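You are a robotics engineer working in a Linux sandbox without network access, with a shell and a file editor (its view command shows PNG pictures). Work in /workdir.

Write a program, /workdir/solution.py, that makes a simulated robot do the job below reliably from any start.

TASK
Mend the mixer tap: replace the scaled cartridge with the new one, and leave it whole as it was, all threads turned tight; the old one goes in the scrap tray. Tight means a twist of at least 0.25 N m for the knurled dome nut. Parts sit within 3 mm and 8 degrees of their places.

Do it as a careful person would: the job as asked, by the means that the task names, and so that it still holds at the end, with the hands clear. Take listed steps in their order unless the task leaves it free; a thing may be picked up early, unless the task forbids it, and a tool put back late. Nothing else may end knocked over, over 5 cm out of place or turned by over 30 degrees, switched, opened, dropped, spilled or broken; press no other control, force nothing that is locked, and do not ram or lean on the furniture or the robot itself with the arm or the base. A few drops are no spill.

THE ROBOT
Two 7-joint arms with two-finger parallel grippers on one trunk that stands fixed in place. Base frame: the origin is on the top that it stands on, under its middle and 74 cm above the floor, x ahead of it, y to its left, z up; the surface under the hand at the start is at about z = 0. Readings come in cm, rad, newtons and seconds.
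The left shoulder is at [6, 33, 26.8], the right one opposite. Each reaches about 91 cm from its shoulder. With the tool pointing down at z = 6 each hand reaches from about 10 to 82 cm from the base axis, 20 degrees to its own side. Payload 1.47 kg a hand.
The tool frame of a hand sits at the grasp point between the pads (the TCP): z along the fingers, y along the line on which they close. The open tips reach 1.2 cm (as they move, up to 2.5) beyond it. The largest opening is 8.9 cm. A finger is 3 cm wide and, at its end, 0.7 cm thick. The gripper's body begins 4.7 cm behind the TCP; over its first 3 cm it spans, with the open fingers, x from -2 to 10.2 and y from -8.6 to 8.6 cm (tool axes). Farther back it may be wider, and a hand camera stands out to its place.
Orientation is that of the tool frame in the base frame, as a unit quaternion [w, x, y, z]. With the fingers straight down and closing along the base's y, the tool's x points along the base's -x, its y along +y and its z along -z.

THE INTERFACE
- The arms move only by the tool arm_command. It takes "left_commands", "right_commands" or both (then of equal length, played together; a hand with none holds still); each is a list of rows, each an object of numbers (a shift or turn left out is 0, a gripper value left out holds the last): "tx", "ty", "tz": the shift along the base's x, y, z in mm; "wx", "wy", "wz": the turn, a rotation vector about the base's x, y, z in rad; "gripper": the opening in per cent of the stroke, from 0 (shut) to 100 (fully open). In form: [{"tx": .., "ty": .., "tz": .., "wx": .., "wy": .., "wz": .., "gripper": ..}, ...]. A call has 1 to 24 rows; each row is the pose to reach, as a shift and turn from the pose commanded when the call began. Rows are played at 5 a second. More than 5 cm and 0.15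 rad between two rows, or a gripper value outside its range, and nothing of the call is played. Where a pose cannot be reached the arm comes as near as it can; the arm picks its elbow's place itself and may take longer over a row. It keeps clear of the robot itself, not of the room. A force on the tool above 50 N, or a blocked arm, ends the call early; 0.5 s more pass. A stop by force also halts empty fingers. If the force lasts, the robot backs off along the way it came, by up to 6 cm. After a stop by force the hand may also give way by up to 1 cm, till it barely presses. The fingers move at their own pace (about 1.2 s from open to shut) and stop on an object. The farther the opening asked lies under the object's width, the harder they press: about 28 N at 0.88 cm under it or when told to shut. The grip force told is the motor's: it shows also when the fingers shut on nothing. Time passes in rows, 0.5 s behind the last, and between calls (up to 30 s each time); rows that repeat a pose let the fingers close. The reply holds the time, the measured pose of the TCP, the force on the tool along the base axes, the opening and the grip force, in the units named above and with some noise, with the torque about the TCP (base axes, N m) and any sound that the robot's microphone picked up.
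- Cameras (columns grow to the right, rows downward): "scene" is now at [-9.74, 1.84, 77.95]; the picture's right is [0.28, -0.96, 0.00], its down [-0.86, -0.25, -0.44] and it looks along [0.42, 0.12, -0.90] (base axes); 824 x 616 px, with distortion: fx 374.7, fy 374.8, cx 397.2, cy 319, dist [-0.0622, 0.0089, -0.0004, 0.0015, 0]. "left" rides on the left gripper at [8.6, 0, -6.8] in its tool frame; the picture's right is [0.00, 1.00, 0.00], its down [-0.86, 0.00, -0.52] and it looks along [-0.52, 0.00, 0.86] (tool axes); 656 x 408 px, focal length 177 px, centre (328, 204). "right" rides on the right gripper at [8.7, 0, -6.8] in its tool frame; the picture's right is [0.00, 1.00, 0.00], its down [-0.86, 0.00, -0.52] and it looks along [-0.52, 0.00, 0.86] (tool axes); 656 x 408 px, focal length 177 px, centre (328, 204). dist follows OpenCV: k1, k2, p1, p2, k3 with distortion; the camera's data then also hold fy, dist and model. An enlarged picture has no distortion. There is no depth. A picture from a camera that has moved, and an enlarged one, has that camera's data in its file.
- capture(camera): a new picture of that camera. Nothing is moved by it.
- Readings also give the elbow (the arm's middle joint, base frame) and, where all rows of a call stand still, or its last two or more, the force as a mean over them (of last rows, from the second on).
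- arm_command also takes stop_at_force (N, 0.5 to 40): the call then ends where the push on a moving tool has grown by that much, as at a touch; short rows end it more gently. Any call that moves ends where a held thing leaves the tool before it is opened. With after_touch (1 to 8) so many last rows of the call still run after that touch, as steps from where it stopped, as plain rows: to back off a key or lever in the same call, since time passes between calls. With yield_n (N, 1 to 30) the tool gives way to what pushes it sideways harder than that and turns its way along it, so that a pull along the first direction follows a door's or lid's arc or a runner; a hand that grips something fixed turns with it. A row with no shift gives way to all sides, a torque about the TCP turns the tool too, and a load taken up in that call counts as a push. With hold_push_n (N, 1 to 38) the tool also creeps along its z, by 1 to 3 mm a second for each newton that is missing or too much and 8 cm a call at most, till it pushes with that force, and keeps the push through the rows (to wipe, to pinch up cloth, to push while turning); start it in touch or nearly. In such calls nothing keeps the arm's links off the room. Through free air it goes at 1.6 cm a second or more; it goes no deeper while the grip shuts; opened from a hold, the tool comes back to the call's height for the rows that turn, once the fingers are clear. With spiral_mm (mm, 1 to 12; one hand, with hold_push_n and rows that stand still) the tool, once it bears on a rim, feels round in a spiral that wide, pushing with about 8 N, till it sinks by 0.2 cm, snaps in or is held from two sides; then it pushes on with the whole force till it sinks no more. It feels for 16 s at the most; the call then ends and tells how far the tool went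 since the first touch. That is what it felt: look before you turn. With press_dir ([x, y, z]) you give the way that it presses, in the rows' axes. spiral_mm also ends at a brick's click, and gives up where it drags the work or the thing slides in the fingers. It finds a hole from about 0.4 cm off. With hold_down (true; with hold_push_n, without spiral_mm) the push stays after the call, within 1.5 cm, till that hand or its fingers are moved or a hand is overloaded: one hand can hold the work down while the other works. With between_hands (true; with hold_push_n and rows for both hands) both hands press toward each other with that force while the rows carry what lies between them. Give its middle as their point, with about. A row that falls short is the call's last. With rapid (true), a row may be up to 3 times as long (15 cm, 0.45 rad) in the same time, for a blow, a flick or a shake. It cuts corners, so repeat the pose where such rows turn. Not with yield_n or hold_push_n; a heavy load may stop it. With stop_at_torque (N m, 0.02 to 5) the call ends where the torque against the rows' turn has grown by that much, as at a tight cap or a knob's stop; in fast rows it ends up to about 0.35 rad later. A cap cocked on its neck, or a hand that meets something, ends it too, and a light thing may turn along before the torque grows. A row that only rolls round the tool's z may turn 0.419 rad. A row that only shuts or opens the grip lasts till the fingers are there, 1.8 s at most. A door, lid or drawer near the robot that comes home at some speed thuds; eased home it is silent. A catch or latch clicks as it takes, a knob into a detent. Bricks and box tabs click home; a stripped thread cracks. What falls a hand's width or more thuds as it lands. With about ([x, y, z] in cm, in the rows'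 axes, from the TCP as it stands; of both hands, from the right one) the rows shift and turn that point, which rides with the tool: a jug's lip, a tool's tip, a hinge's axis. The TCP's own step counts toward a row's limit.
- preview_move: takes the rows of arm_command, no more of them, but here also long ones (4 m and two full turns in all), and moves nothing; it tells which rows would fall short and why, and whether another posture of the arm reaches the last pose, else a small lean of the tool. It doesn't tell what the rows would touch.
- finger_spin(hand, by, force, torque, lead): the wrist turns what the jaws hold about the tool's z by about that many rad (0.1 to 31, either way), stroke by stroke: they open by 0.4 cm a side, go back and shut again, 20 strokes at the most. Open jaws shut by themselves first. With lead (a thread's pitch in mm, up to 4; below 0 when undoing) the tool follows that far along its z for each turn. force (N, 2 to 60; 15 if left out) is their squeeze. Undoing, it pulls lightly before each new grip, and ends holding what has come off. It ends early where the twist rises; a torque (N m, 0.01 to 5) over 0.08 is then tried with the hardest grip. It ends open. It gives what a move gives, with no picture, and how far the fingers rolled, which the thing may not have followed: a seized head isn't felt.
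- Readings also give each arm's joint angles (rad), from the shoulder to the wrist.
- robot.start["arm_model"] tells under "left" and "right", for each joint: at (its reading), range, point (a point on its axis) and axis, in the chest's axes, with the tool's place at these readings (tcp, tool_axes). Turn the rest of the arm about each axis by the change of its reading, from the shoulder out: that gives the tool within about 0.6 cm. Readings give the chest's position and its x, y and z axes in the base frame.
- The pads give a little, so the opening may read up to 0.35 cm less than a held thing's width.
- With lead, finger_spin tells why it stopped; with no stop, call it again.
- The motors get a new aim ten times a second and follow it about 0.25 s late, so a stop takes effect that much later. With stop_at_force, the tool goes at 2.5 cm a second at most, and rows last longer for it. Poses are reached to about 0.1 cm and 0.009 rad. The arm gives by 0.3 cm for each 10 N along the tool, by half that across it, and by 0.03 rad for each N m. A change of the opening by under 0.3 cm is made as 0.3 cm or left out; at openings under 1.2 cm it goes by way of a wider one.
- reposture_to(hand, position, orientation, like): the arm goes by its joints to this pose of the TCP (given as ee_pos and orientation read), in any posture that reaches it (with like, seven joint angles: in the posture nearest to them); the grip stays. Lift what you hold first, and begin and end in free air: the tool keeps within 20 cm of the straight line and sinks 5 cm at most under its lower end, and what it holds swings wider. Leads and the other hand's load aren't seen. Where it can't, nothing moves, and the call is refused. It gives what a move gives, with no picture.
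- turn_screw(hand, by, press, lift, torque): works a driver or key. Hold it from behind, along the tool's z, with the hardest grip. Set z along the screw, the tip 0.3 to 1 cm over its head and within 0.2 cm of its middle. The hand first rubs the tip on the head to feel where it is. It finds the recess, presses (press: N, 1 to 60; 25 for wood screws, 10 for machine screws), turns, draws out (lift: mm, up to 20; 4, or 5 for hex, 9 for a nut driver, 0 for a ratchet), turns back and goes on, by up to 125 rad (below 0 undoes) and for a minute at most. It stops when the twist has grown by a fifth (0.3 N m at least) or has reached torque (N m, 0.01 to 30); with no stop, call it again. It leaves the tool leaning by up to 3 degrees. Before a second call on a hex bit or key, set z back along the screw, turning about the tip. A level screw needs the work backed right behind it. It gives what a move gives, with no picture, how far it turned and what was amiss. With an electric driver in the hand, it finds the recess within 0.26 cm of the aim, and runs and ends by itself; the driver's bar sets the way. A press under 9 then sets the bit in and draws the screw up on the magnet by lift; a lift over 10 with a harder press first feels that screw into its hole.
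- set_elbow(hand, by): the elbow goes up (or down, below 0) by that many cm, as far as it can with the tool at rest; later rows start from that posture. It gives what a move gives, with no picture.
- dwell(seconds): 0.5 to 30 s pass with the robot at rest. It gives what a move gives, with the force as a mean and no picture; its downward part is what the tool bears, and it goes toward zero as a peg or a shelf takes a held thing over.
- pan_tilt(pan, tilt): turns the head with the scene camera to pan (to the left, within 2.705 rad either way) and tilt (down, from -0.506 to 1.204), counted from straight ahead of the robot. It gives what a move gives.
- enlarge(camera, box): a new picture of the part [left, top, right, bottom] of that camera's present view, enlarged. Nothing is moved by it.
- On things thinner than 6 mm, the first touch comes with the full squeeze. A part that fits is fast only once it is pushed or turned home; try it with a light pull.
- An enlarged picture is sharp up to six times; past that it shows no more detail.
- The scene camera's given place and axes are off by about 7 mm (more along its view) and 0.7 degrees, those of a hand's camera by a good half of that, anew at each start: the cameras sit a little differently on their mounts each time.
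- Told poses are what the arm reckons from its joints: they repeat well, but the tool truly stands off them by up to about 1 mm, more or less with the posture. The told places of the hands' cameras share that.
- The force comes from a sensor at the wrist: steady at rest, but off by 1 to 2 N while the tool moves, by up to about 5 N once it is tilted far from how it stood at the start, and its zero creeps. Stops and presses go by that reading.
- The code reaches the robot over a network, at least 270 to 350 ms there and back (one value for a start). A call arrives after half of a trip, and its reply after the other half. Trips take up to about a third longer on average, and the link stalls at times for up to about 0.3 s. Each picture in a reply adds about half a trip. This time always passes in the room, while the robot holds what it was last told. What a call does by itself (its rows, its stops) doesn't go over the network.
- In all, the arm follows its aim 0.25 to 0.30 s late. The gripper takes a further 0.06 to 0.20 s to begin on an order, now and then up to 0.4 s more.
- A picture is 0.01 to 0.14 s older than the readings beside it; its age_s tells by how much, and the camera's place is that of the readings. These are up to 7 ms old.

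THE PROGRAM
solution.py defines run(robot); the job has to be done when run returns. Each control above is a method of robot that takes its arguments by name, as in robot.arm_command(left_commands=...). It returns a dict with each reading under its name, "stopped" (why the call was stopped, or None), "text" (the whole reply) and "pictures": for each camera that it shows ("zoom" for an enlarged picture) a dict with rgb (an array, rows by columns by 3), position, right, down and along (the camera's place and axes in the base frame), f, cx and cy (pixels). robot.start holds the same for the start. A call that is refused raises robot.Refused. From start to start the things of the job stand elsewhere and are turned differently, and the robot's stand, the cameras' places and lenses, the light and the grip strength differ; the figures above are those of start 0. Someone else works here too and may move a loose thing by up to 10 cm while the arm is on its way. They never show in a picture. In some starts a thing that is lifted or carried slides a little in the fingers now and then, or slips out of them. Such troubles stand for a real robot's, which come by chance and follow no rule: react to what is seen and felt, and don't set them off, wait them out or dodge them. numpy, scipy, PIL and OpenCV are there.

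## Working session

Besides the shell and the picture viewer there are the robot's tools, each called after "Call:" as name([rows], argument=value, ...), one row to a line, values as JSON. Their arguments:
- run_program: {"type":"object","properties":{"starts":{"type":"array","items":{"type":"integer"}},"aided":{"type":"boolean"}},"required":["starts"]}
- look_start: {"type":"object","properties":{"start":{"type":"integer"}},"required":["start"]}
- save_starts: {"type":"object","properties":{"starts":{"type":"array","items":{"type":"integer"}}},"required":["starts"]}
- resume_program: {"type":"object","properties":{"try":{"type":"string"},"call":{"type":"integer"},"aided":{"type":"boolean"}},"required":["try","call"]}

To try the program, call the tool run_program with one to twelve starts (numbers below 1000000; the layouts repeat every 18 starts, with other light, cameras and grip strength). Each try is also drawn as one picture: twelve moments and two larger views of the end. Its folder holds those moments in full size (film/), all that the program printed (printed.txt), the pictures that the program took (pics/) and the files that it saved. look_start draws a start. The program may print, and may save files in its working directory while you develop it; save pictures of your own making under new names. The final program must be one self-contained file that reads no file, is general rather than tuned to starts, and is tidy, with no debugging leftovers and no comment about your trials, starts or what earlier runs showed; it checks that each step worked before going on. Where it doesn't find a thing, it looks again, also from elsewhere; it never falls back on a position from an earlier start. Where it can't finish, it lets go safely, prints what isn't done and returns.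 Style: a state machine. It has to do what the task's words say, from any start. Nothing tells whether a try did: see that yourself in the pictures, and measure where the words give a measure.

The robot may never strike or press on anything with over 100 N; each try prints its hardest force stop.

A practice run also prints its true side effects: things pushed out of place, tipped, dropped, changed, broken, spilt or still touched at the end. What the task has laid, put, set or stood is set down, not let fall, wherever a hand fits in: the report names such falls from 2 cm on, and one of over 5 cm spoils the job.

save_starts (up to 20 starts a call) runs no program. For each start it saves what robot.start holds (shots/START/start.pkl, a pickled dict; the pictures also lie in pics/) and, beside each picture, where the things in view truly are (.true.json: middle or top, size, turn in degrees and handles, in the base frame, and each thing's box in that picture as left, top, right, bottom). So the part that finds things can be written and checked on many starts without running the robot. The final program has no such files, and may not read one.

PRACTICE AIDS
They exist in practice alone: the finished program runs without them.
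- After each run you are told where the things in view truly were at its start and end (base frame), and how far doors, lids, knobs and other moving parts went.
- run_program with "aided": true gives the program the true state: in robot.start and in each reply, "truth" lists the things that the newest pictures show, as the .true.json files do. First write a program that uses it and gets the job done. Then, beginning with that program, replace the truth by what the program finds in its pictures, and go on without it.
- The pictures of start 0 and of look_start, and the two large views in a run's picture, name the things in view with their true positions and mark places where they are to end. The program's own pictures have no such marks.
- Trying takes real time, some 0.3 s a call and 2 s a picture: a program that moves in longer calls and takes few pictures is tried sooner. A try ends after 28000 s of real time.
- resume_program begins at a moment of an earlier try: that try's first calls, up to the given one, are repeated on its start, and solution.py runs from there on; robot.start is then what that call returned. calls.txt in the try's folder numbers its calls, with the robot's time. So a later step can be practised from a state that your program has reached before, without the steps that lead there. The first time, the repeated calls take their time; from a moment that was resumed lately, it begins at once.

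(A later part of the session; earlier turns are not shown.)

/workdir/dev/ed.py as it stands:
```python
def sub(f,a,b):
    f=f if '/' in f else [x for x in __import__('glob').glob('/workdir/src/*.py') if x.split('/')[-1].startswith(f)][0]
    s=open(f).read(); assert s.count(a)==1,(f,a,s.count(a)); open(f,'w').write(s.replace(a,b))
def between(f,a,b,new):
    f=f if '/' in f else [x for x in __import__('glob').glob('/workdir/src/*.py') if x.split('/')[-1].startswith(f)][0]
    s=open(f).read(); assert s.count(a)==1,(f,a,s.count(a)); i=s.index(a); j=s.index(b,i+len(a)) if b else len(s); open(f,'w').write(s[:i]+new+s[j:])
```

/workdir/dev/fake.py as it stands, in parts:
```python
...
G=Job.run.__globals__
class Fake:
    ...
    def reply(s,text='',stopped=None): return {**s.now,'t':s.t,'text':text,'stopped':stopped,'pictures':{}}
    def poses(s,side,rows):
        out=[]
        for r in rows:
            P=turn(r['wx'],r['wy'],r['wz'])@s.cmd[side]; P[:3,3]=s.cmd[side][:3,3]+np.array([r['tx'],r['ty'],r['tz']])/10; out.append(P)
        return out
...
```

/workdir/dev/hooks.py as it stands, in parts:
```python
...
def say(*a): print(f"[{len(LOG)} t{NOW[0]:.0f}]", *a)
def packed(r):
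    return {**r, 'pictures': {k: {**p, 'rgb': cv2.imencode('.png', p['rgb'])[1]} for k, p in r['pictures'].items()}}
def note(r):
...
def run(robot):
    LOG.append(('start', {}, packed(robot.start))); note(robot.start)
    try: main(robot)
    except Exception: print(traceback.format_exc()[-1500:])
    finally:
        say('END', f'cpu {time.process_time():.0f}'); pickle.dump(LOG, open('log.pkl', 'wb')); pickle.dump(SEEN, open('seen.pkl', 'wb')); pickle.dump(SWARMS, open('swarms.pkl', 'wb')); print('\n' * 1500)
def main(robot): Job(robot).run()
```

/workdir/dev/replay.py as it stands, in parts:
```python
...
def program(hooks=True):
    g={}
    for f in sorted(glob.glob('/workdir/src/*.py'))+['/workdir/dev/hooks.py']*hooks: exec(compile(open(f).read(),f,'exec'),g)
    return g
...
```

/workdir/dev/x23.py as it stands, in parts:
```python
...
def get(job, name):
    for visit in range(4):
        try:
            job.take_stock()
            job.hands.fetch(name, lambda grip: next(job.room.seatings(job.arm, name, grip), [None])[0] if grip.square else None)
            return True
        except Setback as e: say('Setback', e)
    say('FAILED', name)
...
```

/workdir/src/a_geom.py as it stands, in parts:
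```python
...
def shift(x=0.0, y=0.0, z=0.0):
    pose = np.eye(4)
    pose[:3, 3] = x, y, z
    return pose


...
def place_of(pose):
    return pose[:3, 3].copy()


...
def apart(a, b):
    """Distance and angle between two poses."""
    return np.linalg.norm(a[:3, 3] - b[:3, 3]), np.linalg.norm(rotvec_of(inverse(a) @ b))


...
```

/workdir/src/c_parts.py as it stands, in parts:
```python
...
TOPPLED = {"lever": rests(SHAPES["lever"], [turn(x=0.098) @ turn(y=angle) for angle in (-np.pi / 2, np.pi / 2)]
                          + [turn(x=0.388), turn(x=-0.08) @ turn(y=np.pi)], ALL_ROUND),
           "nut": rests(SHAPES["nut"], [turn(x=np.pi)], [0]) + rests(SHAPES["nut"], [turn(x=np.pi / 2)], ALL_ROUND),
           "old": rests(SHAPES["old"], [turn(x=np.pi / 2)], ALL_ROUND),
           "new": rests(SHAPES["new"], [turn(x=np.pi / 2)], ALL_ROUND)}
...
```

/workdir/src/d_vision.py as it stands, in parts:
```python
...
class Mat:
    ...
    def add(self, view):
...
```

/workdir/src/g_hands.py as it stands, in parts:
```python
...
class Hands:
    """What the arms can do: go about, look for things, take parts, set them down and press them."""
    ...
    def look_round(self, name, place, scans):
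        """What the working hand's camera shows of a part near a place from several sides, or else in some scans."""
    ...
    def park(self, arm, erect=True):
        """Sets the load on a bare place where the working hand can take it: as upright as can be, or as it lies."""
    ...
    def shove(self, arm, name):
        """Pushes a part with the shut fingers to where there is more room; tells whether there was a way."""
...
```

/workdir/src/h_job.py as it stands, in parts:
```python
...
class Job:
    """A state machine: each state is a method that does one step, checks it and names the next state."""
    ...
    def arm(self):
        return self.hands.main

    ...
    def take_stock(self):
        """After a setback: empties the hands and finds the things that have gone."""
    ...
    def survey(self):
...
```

Call:
run_program(starts=[1,2,3,4,6,8,9,11,12,13,16,17], aided=true)

```text
start 1: the program ran to its end; ended at 268 s after 151 calls; force stops 0; side effects: mx worn was dropped, not set down; picture: runs/033_start1/film.png
truly, at the start (base frame, cm): new cartridge middle [21.1, 26.3, 3.3], turned -143.0 degrees; knurled dome nut middle [33.9, 22.6, 10.9], turned -45.0 degrees; tap lever middle [31.5, 20.2, 14.1], turned -45.0 degrees; scrap top [20.8, 10.5, 0.4], turned -53.0 degrees; leaflet middle [52.7, 6.1, 13.3], turned -130.0 degrees; scrap tray middle [20.8, 10.5, 1.5], turned -53.0 degrees
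truly, at the end (base frame, cm): new cartridge middle [16.6, 28.6, 3.3], turned -132.0 degrees; knurled dome nut middle [33.9, 44.9, 1.3], turned -15.0 degrees; tap lever middle [46.0, 35.0, 1.7], turned -87.0 degrees; scaled cartridge middle [20.3, 27.4, 1.7], turned -170.0 degrees; scrap top [20.8, 10.5, 0.4], turned -53.0 degrees; leaflet middle [52.7, 6.1, 13.3], turned -130.0 degrees
 near)
           ~~~~~~~~~^^^^^^^^^^^^
  File "solution.py", line 1692, in hunt
    sighting, leads = self.eyes.seek(name, near), []
                      ~~~~~~~~~~~~~~^^^^^^^^^^^^
  File "solution.py", line 2294, in new
    r = old(s, *a, **k)
  File "solution.py", line 2294, in new
    r = old(s, *a, **k)
  File "solution.py", line 1475, in seek
    best = max(best, self.examine(name, camera, pose), key=lambda sighting: sighting.merit)
                     ~~~~~~~~~~~~^^^^^^^^^^^^^^^^^^^^
  File "solution.py", line 2294, in new
    r = old(s, *a, **k)
  File "solution.py", line 2294, in new
    r = old(s, *a, **k)
  File "solution.py", line 1428, in examine
    merit, pose = sight(name, view, guess)
                  ~~~~~^^^^^^^^^^^^^^^^^^^
  File "solution.py", line 1455, in on_the_tap
    bases += [guess] * (apart(guess, seat)[0] > 0.8)
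             ~~~~~~~~^~~~~~~~~~~~~~~~~~~~~~~~~~~~~~~
TypeError: can't multiply sequence by non-int of type 'numpy.bool'

[152 t262] END cpu 23

start 2: the program ran to its end; ended at 113 s after 71 calls; force stops 0; side effects: none; picture: runs/033_start2/film.png
truly, at the start (base frame, cm): new cartridge middle [11.0, 1.2, 3.3], turned 122.0 degrees; knurled dome nut middle [18.0, 15.0, 10.9], turned 0.0 degrees; tap lever middle [18.0, 11.5, 14.1], turned 0.0 degrees; scrap top [18.8, -15.9, 0.4], turned -118.0 degrees; leaflet middle [49.8, 3.4, 13.3], turned -103.0 degrees; scrap tray middle [18.8, -15.9, 1.5], turned -118.0 degrees
truly, at the end (base frame, cm): new cartridge middle [11.0, 1.2, 3.3], turned 122.0 degrees; knurled dome nut middle [18.0, 15.0, 10.9], turned 0.0 degrees; tap lever middle [27.9, 33.2, 1.3], turned -89.0 degrees; scaled cartridge middle [18.0, 15.0, 11.0], turned 0.0 degrees; scrap top [18.8, -15.9, 0.4], turned -118.0 degrees; leaflet middle [49.8, 3.4, 13.3], turned -103.0 degrees
, near)
           ~~~~~~~~~^^^^^^^^^^^^
  File "solution.py", line 1692, in hunt
    sighting, leads = self.eyes.seek(name, near), []
                      ~~~~~~~~~~~~~~^^^^^^^^^^^^
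  File "solution.py", line 2294, in new
    r = old(s, *a, **k)
  File "solution.py", line 2294, in new
    r = old(s, *a, **k)
  File "solution.py", line 1475, in seek
    best = max(best, self.examine(name, camera, pose), key=lambda sighting: sighting.merit)
                     ~~~~~~~~~~~~^^^^^^^^^^^^^^^^^^^^
  File "solution.py", line 2294, in new
    r = old(s, *a, **k)
  File "solution.py", line 2294, in new
    r = old(s, *a, **k)
  File "solution.py", line 1428, in examine
    merit, pose = sight(name, view, guess)
                  ~~~~~^^^^^^^^^^^^^^^^^^^
  File "solution.py", line 1455, in on_the_tap
    bases += [guess] * (apart(guess, seat)[0] > 0.8)
             ~~~~~~~~^~~~~~~~~~~~~~~~~~~~~~~~~~~~~~~
TypeError: can't multiply sequence by non-int of type 'numpy.bool'

[72 t104] END cpu 23

start 3: the program ran to its end; ended at 222 s after 133 calls; force stops 0; side effects: none; picture: runs/033_start3/film.png
truly, at the start (base frame, cm): new cartridge middle [15.7, 23.6, 3.3], turned -70.0 degrees; knurled dome nut middle [23.0, 15.0, 10.9], turned 0.0 degrees; tap lever middle [23.0, 11.5, 14.1], turned 0.0 degrees; scrap top [29.2, -13.9, 0.4], turned -87.0 degrees; leaflet middle [53.1, 4.7, 13.3], turned -69.0 degrees; scrap tray middle [29.2, -13.9, 1.5], turned -87.0 degrees
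truly, at the end (base frame, cm): new cartridge middle [15.7, 23.6, 3.3], turned -70.0 degrees; knurled dome nut middle [4.3, 6.4, 1.3], turned -120.0 degrees; tap lever middle [34.0, 0.9, 1.7], turned -9.0 degrees; scaled cartridge middle [23.0, 15.0, 11.0], turned 0.0 degrees; scrap top [29.2, -13.9, 0.4], turned -87.0 degrees; leaflet middle [53.1, 4.7, 13.3], turned -69.0 degrees; scrap tray middle [29.2, -13.9, 1.5], turned -87.0 degrees
 near)
           ~~~~~~~~~^^^^^^^^^^^^
  File "solution.py", line 1692, in hunt
    sighting, leads = self.eyes.seek(name, near), []
                      ~~~~~~~~~~~~~~^^^^^^^^^^^^
  File "solution.py", line 2294, in new
    r = old(s, *a, **k)
  File "solution.py", line 2294, in new
    r = old(s, *a, **k)
  File "solution.py", line 1475, in seek
    best = max(best, self.examine(name, camera, pose), key=lambda sighting: sighting.merit)
                     ~~~~~~~~~~~~^^^^^^^^^^^^^^^^^^^^
  File "solution.py", line 2294, in new
    r = old(s, *a, **k)
  File "solution.py", line 2294, in new
    r = old(s, *a, **k)
  File "solution.py", line 1428, in examine
    merit, pose = sight(name, view, guess)
                  ~~~~~^^^^^^^^^^^^^^^^^^^
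  File "solution.py", line 1455, in on_the_tap
    bases += [guess] * (apart(guess, seat)[0] > 0.8)
             ~~~~~~~~^~~~~~~~~~~~~~~~~~~~~~~~~~~~~~~
TypeError: can't multiply sequence by non-int of type 'numpy.bool'

[134 t218] END cpu 21

start 4: the program ran to its end; ended at 118 s after 76 calls; force stops 0; side effects: none; picture: runs/033_start4/film.png
truly, at the start (base frame, cm): new cartridge middle [18.6, 25.5, 3.3], turned -87.0 degrees; knurled dome nut middle [33.9, 22.6, 10.9], turned -45.0 degrees; tap lever middle [31.5, 20.2, 14.1], turned -45.0 degrees; scrap top [17.7, -7.7, 0.4], turned -137.0 degrees; leaflet middle [50.4, 11.0, 13.3], turned -129.0 degrees
truly, at the end (base frame, cm): new cartridge middle [18.6, 25.5, 3.3], turned -87.0 degrees; knurled dome nut middle [33.9, 22.6, 10.9], turned -45.0 degrees; tap lever middle [56.7, 32.0, 1.9], turned -38.0 degrees; scaled cartridge middle [33.9, 22.6, 11.0], turned -45.0 degrees; scrap top [17.7, -7.7, 0.4], turned -137.0 degrees; leaflet middle [51.5, 10.3, 13.3], turned -131.0 degrees; scrap tray middle [17.7, -7.7, 1.5], turned -137.0 degrees
, near)
           ~~~~~~~~~^^^^^^^^^^^^
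  File "solution.py", line 1692, in hunt
    sighting, leads = self.eyes.seek(name, near), []
                      ~~~~~~~~~~~~~~^^^^^^^^^^^^
  File "solution.py", line 2294, in new
    r = old(s, *a, **k)
  File "solution.py", line 2294, in new
    r = old(s, *a, **k)
  File "solution.py", line 1475, in seek
    best = max(best, self.examine(name, camera, pose), key=lambda sighting: sighting.merit)
                     ~~~~~~~~~~~~^^^^^^^^^^^^^^^^^^^^
  File "solution.py", line 2294, in new
    r = old(s, *a, **k)
  File "solution.py", line 2294, in new
    r = old(s, *a, **k)
  File "solution.py", line 1428, in examine
    merit, pose = sight(name, view, guess)
                  ~~~~~^^^^^^^^^^^^^^^^^^^
  File "solution.py", line 1455, in on_the_tap
    bases += [guess] * (apart(guess, seat)[0] > 0.8)
             ~~~~~~~~^~~~~~~~~~~~~~~~~~~~~~~~~~~~~~~
TypeError: can't multiply sequence by non-int of type 'numpy.bool'

[77 t108] END cpu 27

start 6: the program ran to its end; ended at 106 s after 62 calls; force stops 0; side effects: none; picture: runs/033_start6/film.png
truly, at the start (base frame, cm): new cartridge middle [30.7, -1.2, 3.3], turned 9.0 degrees; knurled dome nut middle [19.8, -8.5, 10.9], turned 45.0 degrees; tap lever middle [22.2, -10.9, 14.1], turned 45.0 degrees; scrap top [49.8, -26.6, 0.4], turned -67.0 degrees; leaflet middle [48.1, 4.2, 13.3], turned -50.0 degrees; scrap tray middle [49.8, -26.6, 1.5], turned -67.0 degrees
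truly, at the end (base frame, cm): new cartridge middle [30.7, -1.2, 3.3], turned 9.0 degrees; knurled dome nut middle [19.8, -8.5, 10.9], turned 45.0 degrees; tap lever middle [28.7, -14.2, 8.7], turned -36.0 degrees; scaled cartridge middle [19.8, -8.5, 11.0], turned 45.0 degrees; scrap top [49.8, -26.6, 0.4], turned -67.0 degrees; leaflet middle [48.1, 4.2, 13.3], turned -50.0 degrees; scrap tray middle [49.8, -26.6, 1.5], turned -67.0 degrees
e, near)
           ~~~~~~~~~^^^^^^^^^^^^
  File "solution.py", line 1692, in hunt
    sighting, leads = self.eyes.seek(name, near), []
                      ~~~~~~~~~~~~~~^^^^^^^^^^^^
  File "solution.py", line 2294, in new
    r = old(s, *a, **k)
  File "solution.py", line 2294, in new
    r = old(s, *a, **k)
  File "solution.py", line 1475, in seek
    best = max(best, self.examine(name, camera, pose), key=lambda sighting: sighting.merit)
                     ~~~~~~~~~~~~^^^^^^^^^^^^^^^^^^^^
  File "solution.py", line 2294, in new
    r = old(s, *a, **k)
  File "solution.py", line 2294, in new
    r = old(s, *a, **k)
  File "solution.py", line 1428, in examine
    merit, pose = sight(name, view, guess)
                  ~~~~~^^^^^^^^^^^^^^^^^^^
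  File "solution.py", line 1455, in on_the_tap
    bases += [guess] * (apart(guess, seat)[0] > 0.8)
             ~~~~~~~~^~~~~~~~~~~~~~~~~~~~~~~~~~~~~~~
TypeError: can't multiply sequence by non-int of type 'numpy.bool'

[63 t98] END cpu 21

start 8: the program ran to its end; ended at 91 s after 50 calls; force stops 0; side effects: none; picture: runs/033_start8/film.png
truly, at the start (base frame, cm): new cartridge middle [23.6, 12.4, 3.3], turned -132.0 degrees; knurled dome nut middle [33.9, 22.6, 10.9], turned -45.0 degrees; tap lever middle [31.5, 20.2, 14.1], turned -45.0 degrees; scrap top [25.1, -2.2, 0.4], turned -51.0 degrees; leaflet middle [60.5, 14.3, 13.3], turned -116.0 degrees; scrap tray middle [25.1, -2.2, 1.5], turned -51.0 degrees
truly, at the end (base frame, cm): new cartridge middle [23.6, 12.4, 3.3], turned -132.0 degrees; knurled dome nut middle [33.9, 22.6, 10.9], turned -45.0 degrees; tap lever middle [55.9, 27.3, 4.5], turned 159.0 degrees; scaled cartridge middle [33.9, 22.6, 11.0], turned -45.0 degrees; scrap top [25.1, -2.2, 0.4], turned -51.0 degrees; leaflet middle [60.6, 14.3, 13.3], turned -116.0 degrees; scrap tray middle [25.1, -2.2, 1.5], turned -51.0 degrees
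is now the measured one [] p [49.38, 35.18, 19.87] F [-0.1, 0.0, -0.5] w 0.0
Traceback (most recent call last):
  File "solution.py", line 2333, in run
    try: main(robot)
         ~~~~^^^^^^^
  File "solution.py", line 2384, in main
    job.hands.park(job.arm)
    ~~~~~~~~~~~~~~^^^^^^^^^
  File "solution.py", line 2294, in new
    r = old(s, *a, **k)
  File "solution.py", line 1837, in park
    placed = self.bring_over(arm, ((strain + self.outlay(name, each), each) for strain, each in options), 7.5)
  File "solution.py", line 1801, in bring_over
    if self.travel(arm, shift(z=height) @ tool, then=[tool]):
       ~~~~~~~~~~~^^^^^^^^^^^^^^^^^^^^^^^^^^^^^^^^^^^^^^^^^^
  File "solution.py", line 1596, in travel
    self.check(arm, arm.play(stage, opening))
    ~~~~~~~~~~^^^^^^^^^^^^^^^^^^^^^^^^^^^^^^^
  File "solution.py", line 1568, in check
    raise Setback(f"the {NAMES[name]} slipped out of the fingers")
<run_path>.Setback: the lever slipped out of the fingers

[51 t90] END cpu 17

start 9: the program ran to its end; ended at 107 s after 67 calls; force stops 0; side effects: none; picture: runs/033_start9/film.png
truly, at the start (base frame, cm): new cartridge middle [46.5, -27.2, 3.3], turned -11.0 degrees; knurled dome nut middle [34.0, -22.6, 10.9], turned 45.0 degrees; tap lever middle [36.4, -25.1, 14.1], turned 45.0 degrees; scrap top [47.4, -52.1, 0.4], turned -56.0 degrees; leaflet middle [50.9, 5.7, 13.3], turned -37.0 degrees
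truly, at the end (base frame, cm): new cartridge middle [46.5, -27.2, 3.3], turned -11.0 degrees; knurled dome nut middle [34.0, -22.6, 10.9], turned 45.0 degrees; tap lever middle [57.8, -9.9, 1.3], turned -117.0 degrees; scaled cartridge middle [34.0, -22.6, 10.9], turned 45.0 degrees; leaflet middle [52.0, 7.8, 13.3], turned -34.0 degrees
e, near)
           ~~~~~~~~~^^^^^^^^^^^^
  File "solution.py", line 1692, in hunt
    sighting, leads = self.eyes.seek(name, near), []
                      ~~~~~~~~~~~~~~^^^^^^^^^^^^
  File "solution.py", line 2294, in new
    r = old(s, *a, **k)
  File "solution.py", line 2294, in new
    r = old(s, *a, **k)
  File "solution.py", line 1475, in seek
    best = max(best, self.examine(name, camera, pose), key=lambda sighting: sighting.merit)
                     ~~~~~~~~~~~~^^^^^^^^^^^^^^^^^^^^
  File "solution.py", line 2294, in new
    r = old(s, *a, **k)
  File "solution.py", line 2294, in new
    r = old(s, *a, **k)
  File "solution.py", line 1428, in examine
    merit, pose = sight(name, view, guess)
                  ~~~~~^^^^^^^^^^^^^^^^^^^
  File "solution.py", line 1455, in on_the_tap
    bases += [guess] * (apart(guess, seat)[0] > 0.8)
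             ~~~~~~~~^~~~~~~~~~~~~~~~~~~~~~~~~~~~~~~
TypeError: can't multiply sequence by non-int of type 'numpy.bool'

[68 t98] END cpu 23

start 11: the program ran to its end; ended at 113 s after 68 calls; force stops 0; side effects: none; picture: runs/033_start11/film.png
truly, at the start (base frame, cm): new cartridge middle [48.5, -52.0, 3.3], turned -138.0 degrees; knurled dome nut middle [34.0, -22.6, 10.9], turned 45.0 degrees; tap lever middle [36.4, -25.1, 14.1], turned 45.0 degrees; scrap top [55.0, -33.9, 0.4], turned -28.0 degrees; leaflet middle [49.9, -0.1, 13.3], turned -47.0 degrees; scrap tray middle [55.0, -33.9, 1.5], turned -28.0 degrees
truly, at the end (base frame, cm): new cartridge middle [48.5, -52.0, 3.3], turned -138.0 degrees; knurled dome nut middle [34.0, -22.6, 10.9], turned 45.0 degrees; tap lever middle [22.1, -14.8, 1.3], turned 84.0 degrees; scaled cartridge middle [34.0, -22.6, 11.0], turned 45.0 degrees; scrap top [55.0, -33.9, 0.4], turned -28.0 degrees; leaflet middle [49.9, -0.1, 13.3], turned -47.0 degrees
, near)
           ~~~~~~~~~^^^^^^^^^^^^
  File "solution.py", line 1692, in hunt
    sighting, leads = self.eyes.seek(name, near), []
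                      ~~~~~~~~~~~~~~^^^^^^^^^^^^
  File "solution.py", line 2294, in new
    r = old(s, *a, **k)
  File "solution.py", line 2294, in new
    r = old(s, *a, **k)
  File "solution.py", line 1475, in seek
    best = max(best, self.examine(name, camera, pose), key=lambda sighting: sighting.merit)
                     ~~~~~~~~~~~~^^^^^^^^^^^^^^^^^^^^
  File "solution.py", line 2294, in new
    r = old(s, *a, **k)
  File "solution.py", line 2294, in new
    r = old(s, *a, **k)
  File "solution.py", line 1428, in examine
    merit, pose = sight(name, view, guess)
                  ~~~~~^^^^^^^^^^^^^^^^^^^
  File "solution.py", line 1455, in on_the_tap
    bases += [guess] * (apart(guess, seat)[0] > 0.8)
             ~~~~~~~~^~~~~~~~~~~~~~~~~~~~~~~~~~~~~~~
TypeError: can't multiply sequence by non-int of type 'numpy.bool'

[69 t100] END cpu 28

start 12: the program ran to its end; ended at 108 s after 67 calls; force stops 0; side effects: none; picture: runs/033_start12/film.png
truly, at the start (base frame, cm): new cartridge middle [27.8, -19.1, 3.3], turned 55.0 degrees; knurled dome nut middle [23.0, -5.0, 10.9], turned 0.0 degrees; tap lever middle [23.0, -8.5, 14.1], turned 0.0 degrees; scrap top [20.8, -38.7, 0.4], turned -105.0 degrees; leaflet middle [49.8, 0.8, 13.3], turned -92.0 degrees; scrap tray middle [20.8, -38.7, 1.5], turned -105.0 degrees
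truly, at the end (base frame, cm): new cartridge middle [27.8, -19.1, 3.3], turned 55.0 degrees; knurled dome nut middle [23.0, -5.0, 10.9], turned 0.0 degrees; tap lever middle [8.2, -5.6, 1.0], turned -150.0 degrees; scaled cartridge middle [23.0, -5.0, 11.0], turned 0.0 degrees; scrap top [20.8, -38.7, 0.4], turned -105.0 degrees; leaflet middle [49.8, 0.8, 13.3], turned -92.0 degrees
, near)
           ~~~~~~~~~^^^^^^^^^^^^
  File "solution.py", line 1692, in hunt
    sighting, leads = self.eyes.seek(name, near), []
                      ~~~~~~~~~~~~~~^^^^^^^^^^^^
  File "solution.py", line 2294, in new
    r = old(s, *a, **k)
  File "solution.py", line 2294, in new
    r = old(s, *a, **k)
  File "solution.py", line 1475, in seek
    best = max(best, self.examine(name, camera, pose), key=lambda sighting: sighting.merit)
                     ~~~~~~~~~~~~^^^^^^^^^^^^^^^^^^^^
  File "solution.py", line 2294, in new
    r = old(s, *a, **k)
  File "solution.py", line 2294, in new
    r = old(s, *a, **k)
  File "solution.py", line 1428, in examine
    merit, pose = sight(name, view, guess)
                  ~~~~~^^^^^^^^^^^^^^^^^^^
  File "solution.py", line 1455, in on_the_tap
    bases += [guess] * (apart(guess, seat)[0] > 0.8)
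             ~~~~~~~~^~~~~~~~~~~~~~~~~~~~~~~~~~~~~~~
TypeError: can't multiply sequence by non-int of type 'numpy.bool'

[68 t100] END cpu 22

start 13: the program ran to its end; ended at 109 s after 68 calls; force stops 0; side effects: none; picture: runs/033_start13/film.png
truly, at the start (base frame, cm): new cartridge middle [20.2, -29.8, 3.3], turned -167.0 degrees; knurled dome nut middle [19.8, -8.5, 10.9], turned 45.0 degrees; tap lever middle [22.2, -10.9, 14.1], turned 45.0 degrees; scrap top [36.3, -39.7, 0.4], turned -79.0 degrees; leaflet middle [36.8, 6.1, 13.3], turned -25.0 degrees; scrap tray middle [36.3, -39.7, 1.5], turned -79.0 degrees
truly, at the end (base frame, cm): new cartridge middle [20.2, -29.8, 3.3], turned -167.0 degrees; knurled dome nut middle [19.8, -8.5, 10.9], turned 45.0 degrees; tap lever middle [26.9, -4.9, 2.3], turned 71.0 degrees; scaled cartridge middle [19.8, -8.5, 11.0], turned 45.0 degrees; scrap top [36.3, -39.7, 0.4], turned -79.0 degrees; leaflet middle [37.7, 7.6, 13.3], turned -28.0 degrees
, near)
           ~~~~~~~~~^^^^^^^^^^^^
  File "solution.py", line 1692, in hunt
    sighting, leads = self.eyes.seek(name, near), []
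                      ~~~~~~~~~~~~~~^^^^^^^^^^^^
  File "solution.py", line 2294, in new
    r = old(s, *a, **k)
  File "solution.py", line 2294, in new
    r = old(s, *a, **k)
  File "solution.py", line 1475, in seek
    best = max(best, self.examine(name, camera, pose), key=lambda sighting: sighting.merit)
                     ~~~~~~~~~~~~^^^^^^^^^^^^^^^^^^^^
  File "solution.py", line 2294, in new
    r = old(s, *a, **k)
  File "solution.py", line 2294, in new
    r = old(s, *a, **k)
  File "solution.py", line 1428, in examine
    merit, pose = sight(name, view, guess)
                  ~~~~~^^^^^^^^^^^^^^^^^^^
  File "solution.py", line 1455, in on_the_tap
    bases += [guess] * (apart(guess, seat)[0] > 0.8)
             ~~~~~~~~^~~~~~~~~~~~~~~~~~~~~~~~~~~~~~~
TypeError: can't multiply sequence by non-int of type 'numpy.bool'

[69 t102] END cpu 21

start 16: the program ran to its end; ended at 113 s after 69 calls; force stops 0; side effects: none; picture: runs/033_start16/film.png
truly, at the start (base frame, cm): new cartridge middle [3.1, 14.3, 3.3], turned 132.0 degrees; knurled dome nut middle [26.9, 15.6, 10.9], turned -45.0 degrees; tap lever middle [24.4, 13.1, 14.1], turned -45.0 degrees; scrap top [12.5, -4.6, 0.4], turned -130.0 degrees; leaflet middle [52.8, 0.1, 13.3], turned -150.0 degrees; scrap tray middle [12.5, -4.6, 1.5], turned -130.0 degrees
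truly, at the end (base frame, cm): new cartridge middle [3.1, 14.3, 3.3], turned 132.0 degrees; knurled dome nut middle [26.9, 15.6, 10.9], turned -45.0 degrees; tap lever middle [40.1, 18.4, 1.3], turned -90.0 degrees; scaled cartridge middle [26.9, 15.6, 11.0], turned -45.0 degrees; scrap top [12.5, -4.6, 0.4], turned -130.0 degrees; leaflet middle [52.8, 0.1, 13.3], turned -150.0 degrees
, near)
           ~~~~~~~~~^^^^^^^^^^^^
  File "solution.py", line 1692, in hunt
    sighting, leads = self.eyes.seek(name, near), []
                      ~~~~~~~~~~~~~~^^^^^^^^^^^^
  File "solution.py", line 2294, in new
    r = old(s, *a, **k)
  File "solution.py", line 2294, in new
    r = old(s, *a, **k)
  File "solution.py", line 1475, in seek
    best = max(best, self.examine(name, camera, pose), key=lambda sighting: sighting.merit)
                     ~~~~~~~~~~~~^^^^^^^^^^^^^^^^^^^^
  File "solution.py", line 2294, in new
    r = old(s, *a, **k)
  File "solution.py", line 2294, in new
    r = old(s, *a, **k)
  File "solution.py", line 1428, in examine
    merit, pose = sight(name, view, guess)
                  ~~~~~^^^^^^^^^^^^^^^^^^^
  File "solution.py", line 1455, in on_the_tap
    bases += [guess] * (apart(guess, seat)[0] > 0.8)
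             ~~~~~~~~^~~~~~~~~~~~~~~~~~~~~~~~~~~~~~~
TypeError: can't multiply sequence by non-int of type 'numpy.bool'

[70 t103] END cpu 23

start 17: the program ran to its end; ended at 241 s after 137 calls; force stops 0; side effects: none; picture: runs/033_start17/film.png
truly, at the start (base frame, cm): new cartridge middle [22.4, -5.2, 3.3], turned -21.0 degrees; knurled dome nut middle [18.0, 10.0, 10.9], turned 0.0 degrees; tap lever middle [18.0, 6.5, 14.1], turned 0.0 degrees; scrap top [23.5, -18.8, 0.4], turned -57.0 degrees; leaflet middle [49.2, 2.0, 13.3], turned -94.0 degrees; scrap tray middle [23.5, -18.8, 1.5], turned -57.0 degrees
truly, at the end (base frame, cm): new cartridge middle [22.4, -5.2, 3.3], turned -21.0 degrees; knurled dome nut middle [39.5, 2.8, 2.5], turned -165.0 degrees; tap lever middle [32.0, 11.0, 1.7], turned -11.0 degrees; scaled cartridge middle [18.0, 10.0, 11.0], turned 0.0 degrees; scrap top [23.5, -18.8, 0.4], turned -57.0 degrees; leaflet middle [49.7, 2.1, 13.3], turned -94.0 degrees
 near)
           ~~~~~~~~~^^^^^^^^^^^^
  File "solution.py", line 1692, in hunt
    sighting, leads = self.eyes.seek(name, near), []
                      ~~~~~~~~~~~~~~^^^^^^^^^^^^
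  File "solution.py", line 2294, in new
    r = old(s, *a, **k)
  File "solution.py", line 2294, in new
    r = old(s, *a, **k)
  File "solution.py", line 1475, in seek
    best = max(best, self.examine(name, camera, pose), key=lambda sighting: sighting.merit)
                     ~~~~~~~~~~~~^^^^^^^^^^^^^^^^^^^^
  File "solution.py", line 2294, in new
    r = old(s, *a, **k)
  File "solution.py", line 2294, in new
    r = old(s, *a, **k)
  File "solution.py", line 1428, in examine
    merit, pose = sight(name, view, guess)
                  ~~~~~^^^^^^^^^^^^^^^^^^^
  File "solution.py", line 1455, in on_the_tap
    bases += [guess] * (apart(guess, seat)[0] > 0.8)
             ~~~~~~~~^~~~~~~~~~~~~~~~~~~~~~~~~~~~~~~
TypeError: can't multiply sequence by non-int of type 'numpy.bool'

[138 t235] END cpu 21
```

```bash
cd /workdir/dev
python - <<'E'
from ed import *
sub('f_eyes','''        bases += [guess] * (apart(guess, seat)[0] > 0.8)
''','''        if apart(guess, seat)[0] > 0.8:
            bases.append(guess)
''')
sub('/workdir/dev/hooks.py',"    except Exception: print(traceback.format_exc()[-1500:])","    except Exception as e: open('trace.txt', 'w').write(traceback.format_exc()); print('CRASH', repr(e)[:150], traceback.extract_tb(e.__traceback__)[-1][1:3])")
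sub('/workdir/dev/hooks.py',"print('\\n' * 1500)","print('.' + ' ' * 1500 + '.')")
sub('/workdir/dev/x23.py',"        job.hands.park(job.arm)\n","        try: job.hands.park(job.arm)\n        except Setback as e:\n            say('NATURAL', e)\n            if not get(job, name): return\n            say('RECOVERED', name); job.hands.park(job.arm)\n")
E
cat > smoke.py <<'E'
# exercises the real hunt/look_round/shove code with the start pictures standing in for all pictures
from fake import *
exec(open('hooks.py').read(),G)
n=int(sys.argv[1]); fake=Fake(n); fake.width=0; job=Job(fake)
def pic(camera,box=None): return {**fake.reply(),'pictures':{camera:fake.start['pictures'][camera],'zoom':fake.start['pictures'][camera]}}
fake.capture=fake.enlarge=pic; G['packed']=lambda r:r
job.survey(); job.eyes.calibrated.add(job.arm.side); room=job.room
it=Hands.outlooks; Hands.outlooks=lambda s,near:itertools.islice(it(s,near),5)
for name in ('new','old'):
    room.last_seen[name]=room.poses.pop(name)
    try: job.take_stock()
    except Impasse as e: print('Impasse',e); room.poses[name]=room.last_seen[name]
print(job.hands.look_round('new',place_of(room.poses['new']),[]).merit)
room.poses['new']=room.poses['tap']@shift(6,9,0)@TOPPLED['new'][0]; print(job.hands.shove(job.arm,'new'))
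E
time python smoke.py 3 2>&1 | grep -v "examine\|seek" | tail -15 | cut -c1-200; grep -n "\] \* (\|\] \* bool" ../src/*.py
```

```text
[137 t106]   swarm old n2 merit 0.00 [0.   0.   0.02] at [-4.32 26.41  2.5 ] yaw -101 tilt 105
[138 t106]   look_round old near [-1.42 34.3   1.73] merit 0.00 at [-4.32 26.41  2.5 ] yaw -101 tilt 105
[181 t168]   swarm old n3 merit 0.00 [0.   0.   0.01] at [-11.77 -36.3    6.59] yaw -4 tilt 98
[182 t168]   look_round old near [ -1.64 -34.19   1.73] merit 0.00 at [-11.77 -36.3    6.59] yaw -4 tilt 98
[199 t189]   swarm old n3 merit 0.40 [0.43 0.68 0.35] at [ 24.47 -52.15   2.04] yaw -89 tilt 100
[200 t189]   look_round old near [ 25. -50.   2.] merit 0.40 at [ 24.47 -52.15   2.04] yaw -89 tilt 100
[231 t228]   swarm old n3 merit 0.38 [0.43 0.66 0.33] at [ 24.53 -51.11   2.89] yaw -86 tilt 101
[232 t228]   look_round old near [ 31. -50.   2.] merit 0.38 at [ 24.53 -51.11   2.89] yaw -86 tilt 101
[245 t238]   swarm old n3 merit 0.53 [0.24 0.46 0.46] at [61.73 78.34  3.74] yaw 62 tilt 96
[246 t238]   look_round old near [66. 78.  2.] merit 0.53 at [61.73 78.34  3.74] yaw 62 tilt 96
[262 t257]   swarm new n3 merit 0.00 [-0.    0.05  0.49] at [16.79 24.72  3.4 ] yaw 10 tilt 119
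[263 t257]   look_round new near [14.91 24.02 -0.  ] merit 0.00 at [16.79 24.72  3.4 ] yaw 10 tilt 119
0.0
[272 t276]  right shoved new: True
True
../src/d_vision.py:331:            kinds = np.c_[2 * turns[..., 2], 2 * turns[..., 1] * (name == "lever"), (middles - middles[order[0]]) / 3]
../src/d_vision.py:366:            terms.append([areas[ways] * (bright * image[cells]).mean(1) for image in (oddness, search.open)]
../src/f_eyes.py:72:        spreads = [level] + [(0.4, 0.4, 0.3, 0.15, 0.15, 0.1)] * (name in PARTS)
real	2m0.533s
user	2m41.007s
sys	0m5.467s
```

```bash
cd /workdir; ls; ls dev | head -100; wc -l src/*.py; cat dev/build.sh; cat dev/x23.py
```

```text
dev
pics
runs
shots
solution.py
src
start0
build.sh
c1.py
cal0.pkl
cal0.py
cal009.npy
cases
cases.py
data.py
dims.py
drift.py
e1.py
e2.py
e3.py
ed.py
f1.txt
f2.txt
fake.py
fuzz.py
fuzz_moved.txt
fuzz_topple.txt
g1.py
g2.py
g3.py
g4.py
g5.py
g6.py
g7.py
g8.py
gaps.py
h2.py
hooks.py
hough.py
job0.py
k1.py
k2.py
k3.py
k4.py
k5.py
k6.py
lm.py
m.png
m1.png
m2.png
mc.py
mc2.py
mc2.txt
mc3.py
mc_lever.pkl
mc_new.pkl
mc_nut.pkl
mont.py
moves.pkl
o1.py
o2.py
p1.py
pr.sh
q1.py
q2.py
q3.py
q4.py
q5.py
q6.py
q7.py
q8.py
q9.py
r1.py
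replay.py
s3.py
sheet_left_0.png
sheet_left_1.png
sheet_left_2.png
sheet_right_0.png
sheet_right_1.png
sheet_right_2.png
sheet_scene_0.png
sheet_scene_1.png
sheet_scene_2.png
slips.py
smoke.py
sol_031.py
src_031
src_v0
t1.py
t2.py
t3.py
t4.py
t5.py
tab.py
vis.py
why.py
x1.py
x2.py
x20.py
x21.py
x22.py
x22_old.py
x23.py
x3.py
x4.py
   234 src/a_geom.py
   249 src/b_arm.py
   114 src/c_parts.py
   428 src/d_vision.py
   348 src/e_plan.py
   170 src/f_eyes.py
   462 src/g_hands.py
   262 src/h_job.py
  2267 total
#!/bin/sh
# build.sh [extra dev files...]
cd /workdir; cat src/*.py "$@" > solution.py; python -m py_compile solution.py && rm -rf __pycache__

# staged drops over the tap: samples how parts come to rest, and practises the recovery
CAP[0] = 2100
def truth_of(job, name):
    for cam in (job.arm.side, 'scene'):
        job.link.pictures.pop(cam, None); job.eyes.wide(cam)
        if TN[name] in TRUTH: return TRUTH[TN[name]]
def views(job):
    tap, arm = job.room.poses['tap'], job.arm; points = carry(tap, np.r_[circle(8, 0, 8), circle(5, 15, 8)] + [0, -2, 0]); first = len(LOG)
    for roll in (-1.9, -0.6, 0.6, 1.9):
        if job.hands.go_look(arm, points, roll + np.array([0, 0.3, -0.3]), [4, 0, 27]):
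            job.eyes.close_up(arm.side, points, 2.0); SEEN.append(('view', len(LOG) - 1, [arm.side], dict(job.room.poses), {}, dict(job.eyes.corrections), []))
    say('VIEWS', first, len(LOG))
def get(job, name):
    for visit in range(4):
        try:
            job.take_stock()
            job.hands.fetch(name, lambda grip: next(job.room.seatings(job.arm, name, grip), [None])[0] if grip.square else None)
            return True
        except Setback as e: say('Setback', e)
    say('FAILED', name)
def drop(job, name, rng):
    room, arm, hands = job.room, job.arm, job.hands
    r, a = rng.uniform(0, 5.5), rng.uniform(0, 6.28); h = CLEAR_HEIGHT[name] - SEAT_HEIGHT[name] + rng.uniform(1.5, 4.5)
    options = [(s, shift(r * np.cos(a), r * np.sin(a), h) @ p @ turn(z=rng.normal() * 0.3)) for s, p in room.seatings(arm, name, arm.hold)]
    hands.bring_over(arm, options, 0.0); at = arm.load_pose
    arm.grip(arm.opening + rng.choice([0.35, 0.7])); arm.play([arm.aim] * 3); arm.grip(0)
    room.last_seen[name], arm.held, arm.hold = at, None, None; job.link.call('dwell', seconds=2.0)
    if arm.opening > 0.4: arm.grip(arm.opening + 2); say('still between the fingers'); hands.move(arm, shift(z=4) @ arm.aim)
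    t = truth_of(job, name); rel = t and carry(inverse(room.poses['tap']), t['centre'])
    say('DROP', name, carry(inverse(room.poses['tap']), place_of(at)), '->', rel, t and (t.get('tilt'), t['foot_top_z'], round(t['yaw'] - np.degrees(yaw_of(room.poses['tap'])))))
    if t is not None and t['centre'][2] < -5: raise RuntimeError('off the table or hidden')
_outlooks = Hands.outlooks
Hands.outlooks = lambda s, near: itertools.islice(_outlooks(s, near), 9 if 'tap' in s.room.poses else 99)
def main(robot):
    rng = np.random.default_rng(int(robot.start['pictures']['scene']['rgb'].sum()) + SEED)
    job = Job(robot); job.survey(); job.measure_tap(); first = rng.choice(3, p=FIRST); say('first', first)
    for k, name in enumerate(('lever', 'nut', 'old')):
        if name == 'nut':
            job.take_nut_to_turn(); Strokes(job.hands, 1).undo(); job.hands.lift(job.arm)
        elif not get(job, name): return
        for _ in range(0 if k < first else 3 if k < 2 else 9):
            try: drop(job, name, rng)
            except Setback as e: say('Setback in drop', e)
            if not get(job, name): return
            say('RECOVERED', name)
        try: job.hands.park(job.arm)
        except Setback as e:
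            say('NATURAL', e)
            if not get(job, name): return
            say('RECOVERED', name); job.hands.park(job.arm)
    job.withdraw()
SEED, FIRST = 0, [0.45, 0.35, 0.2]
```

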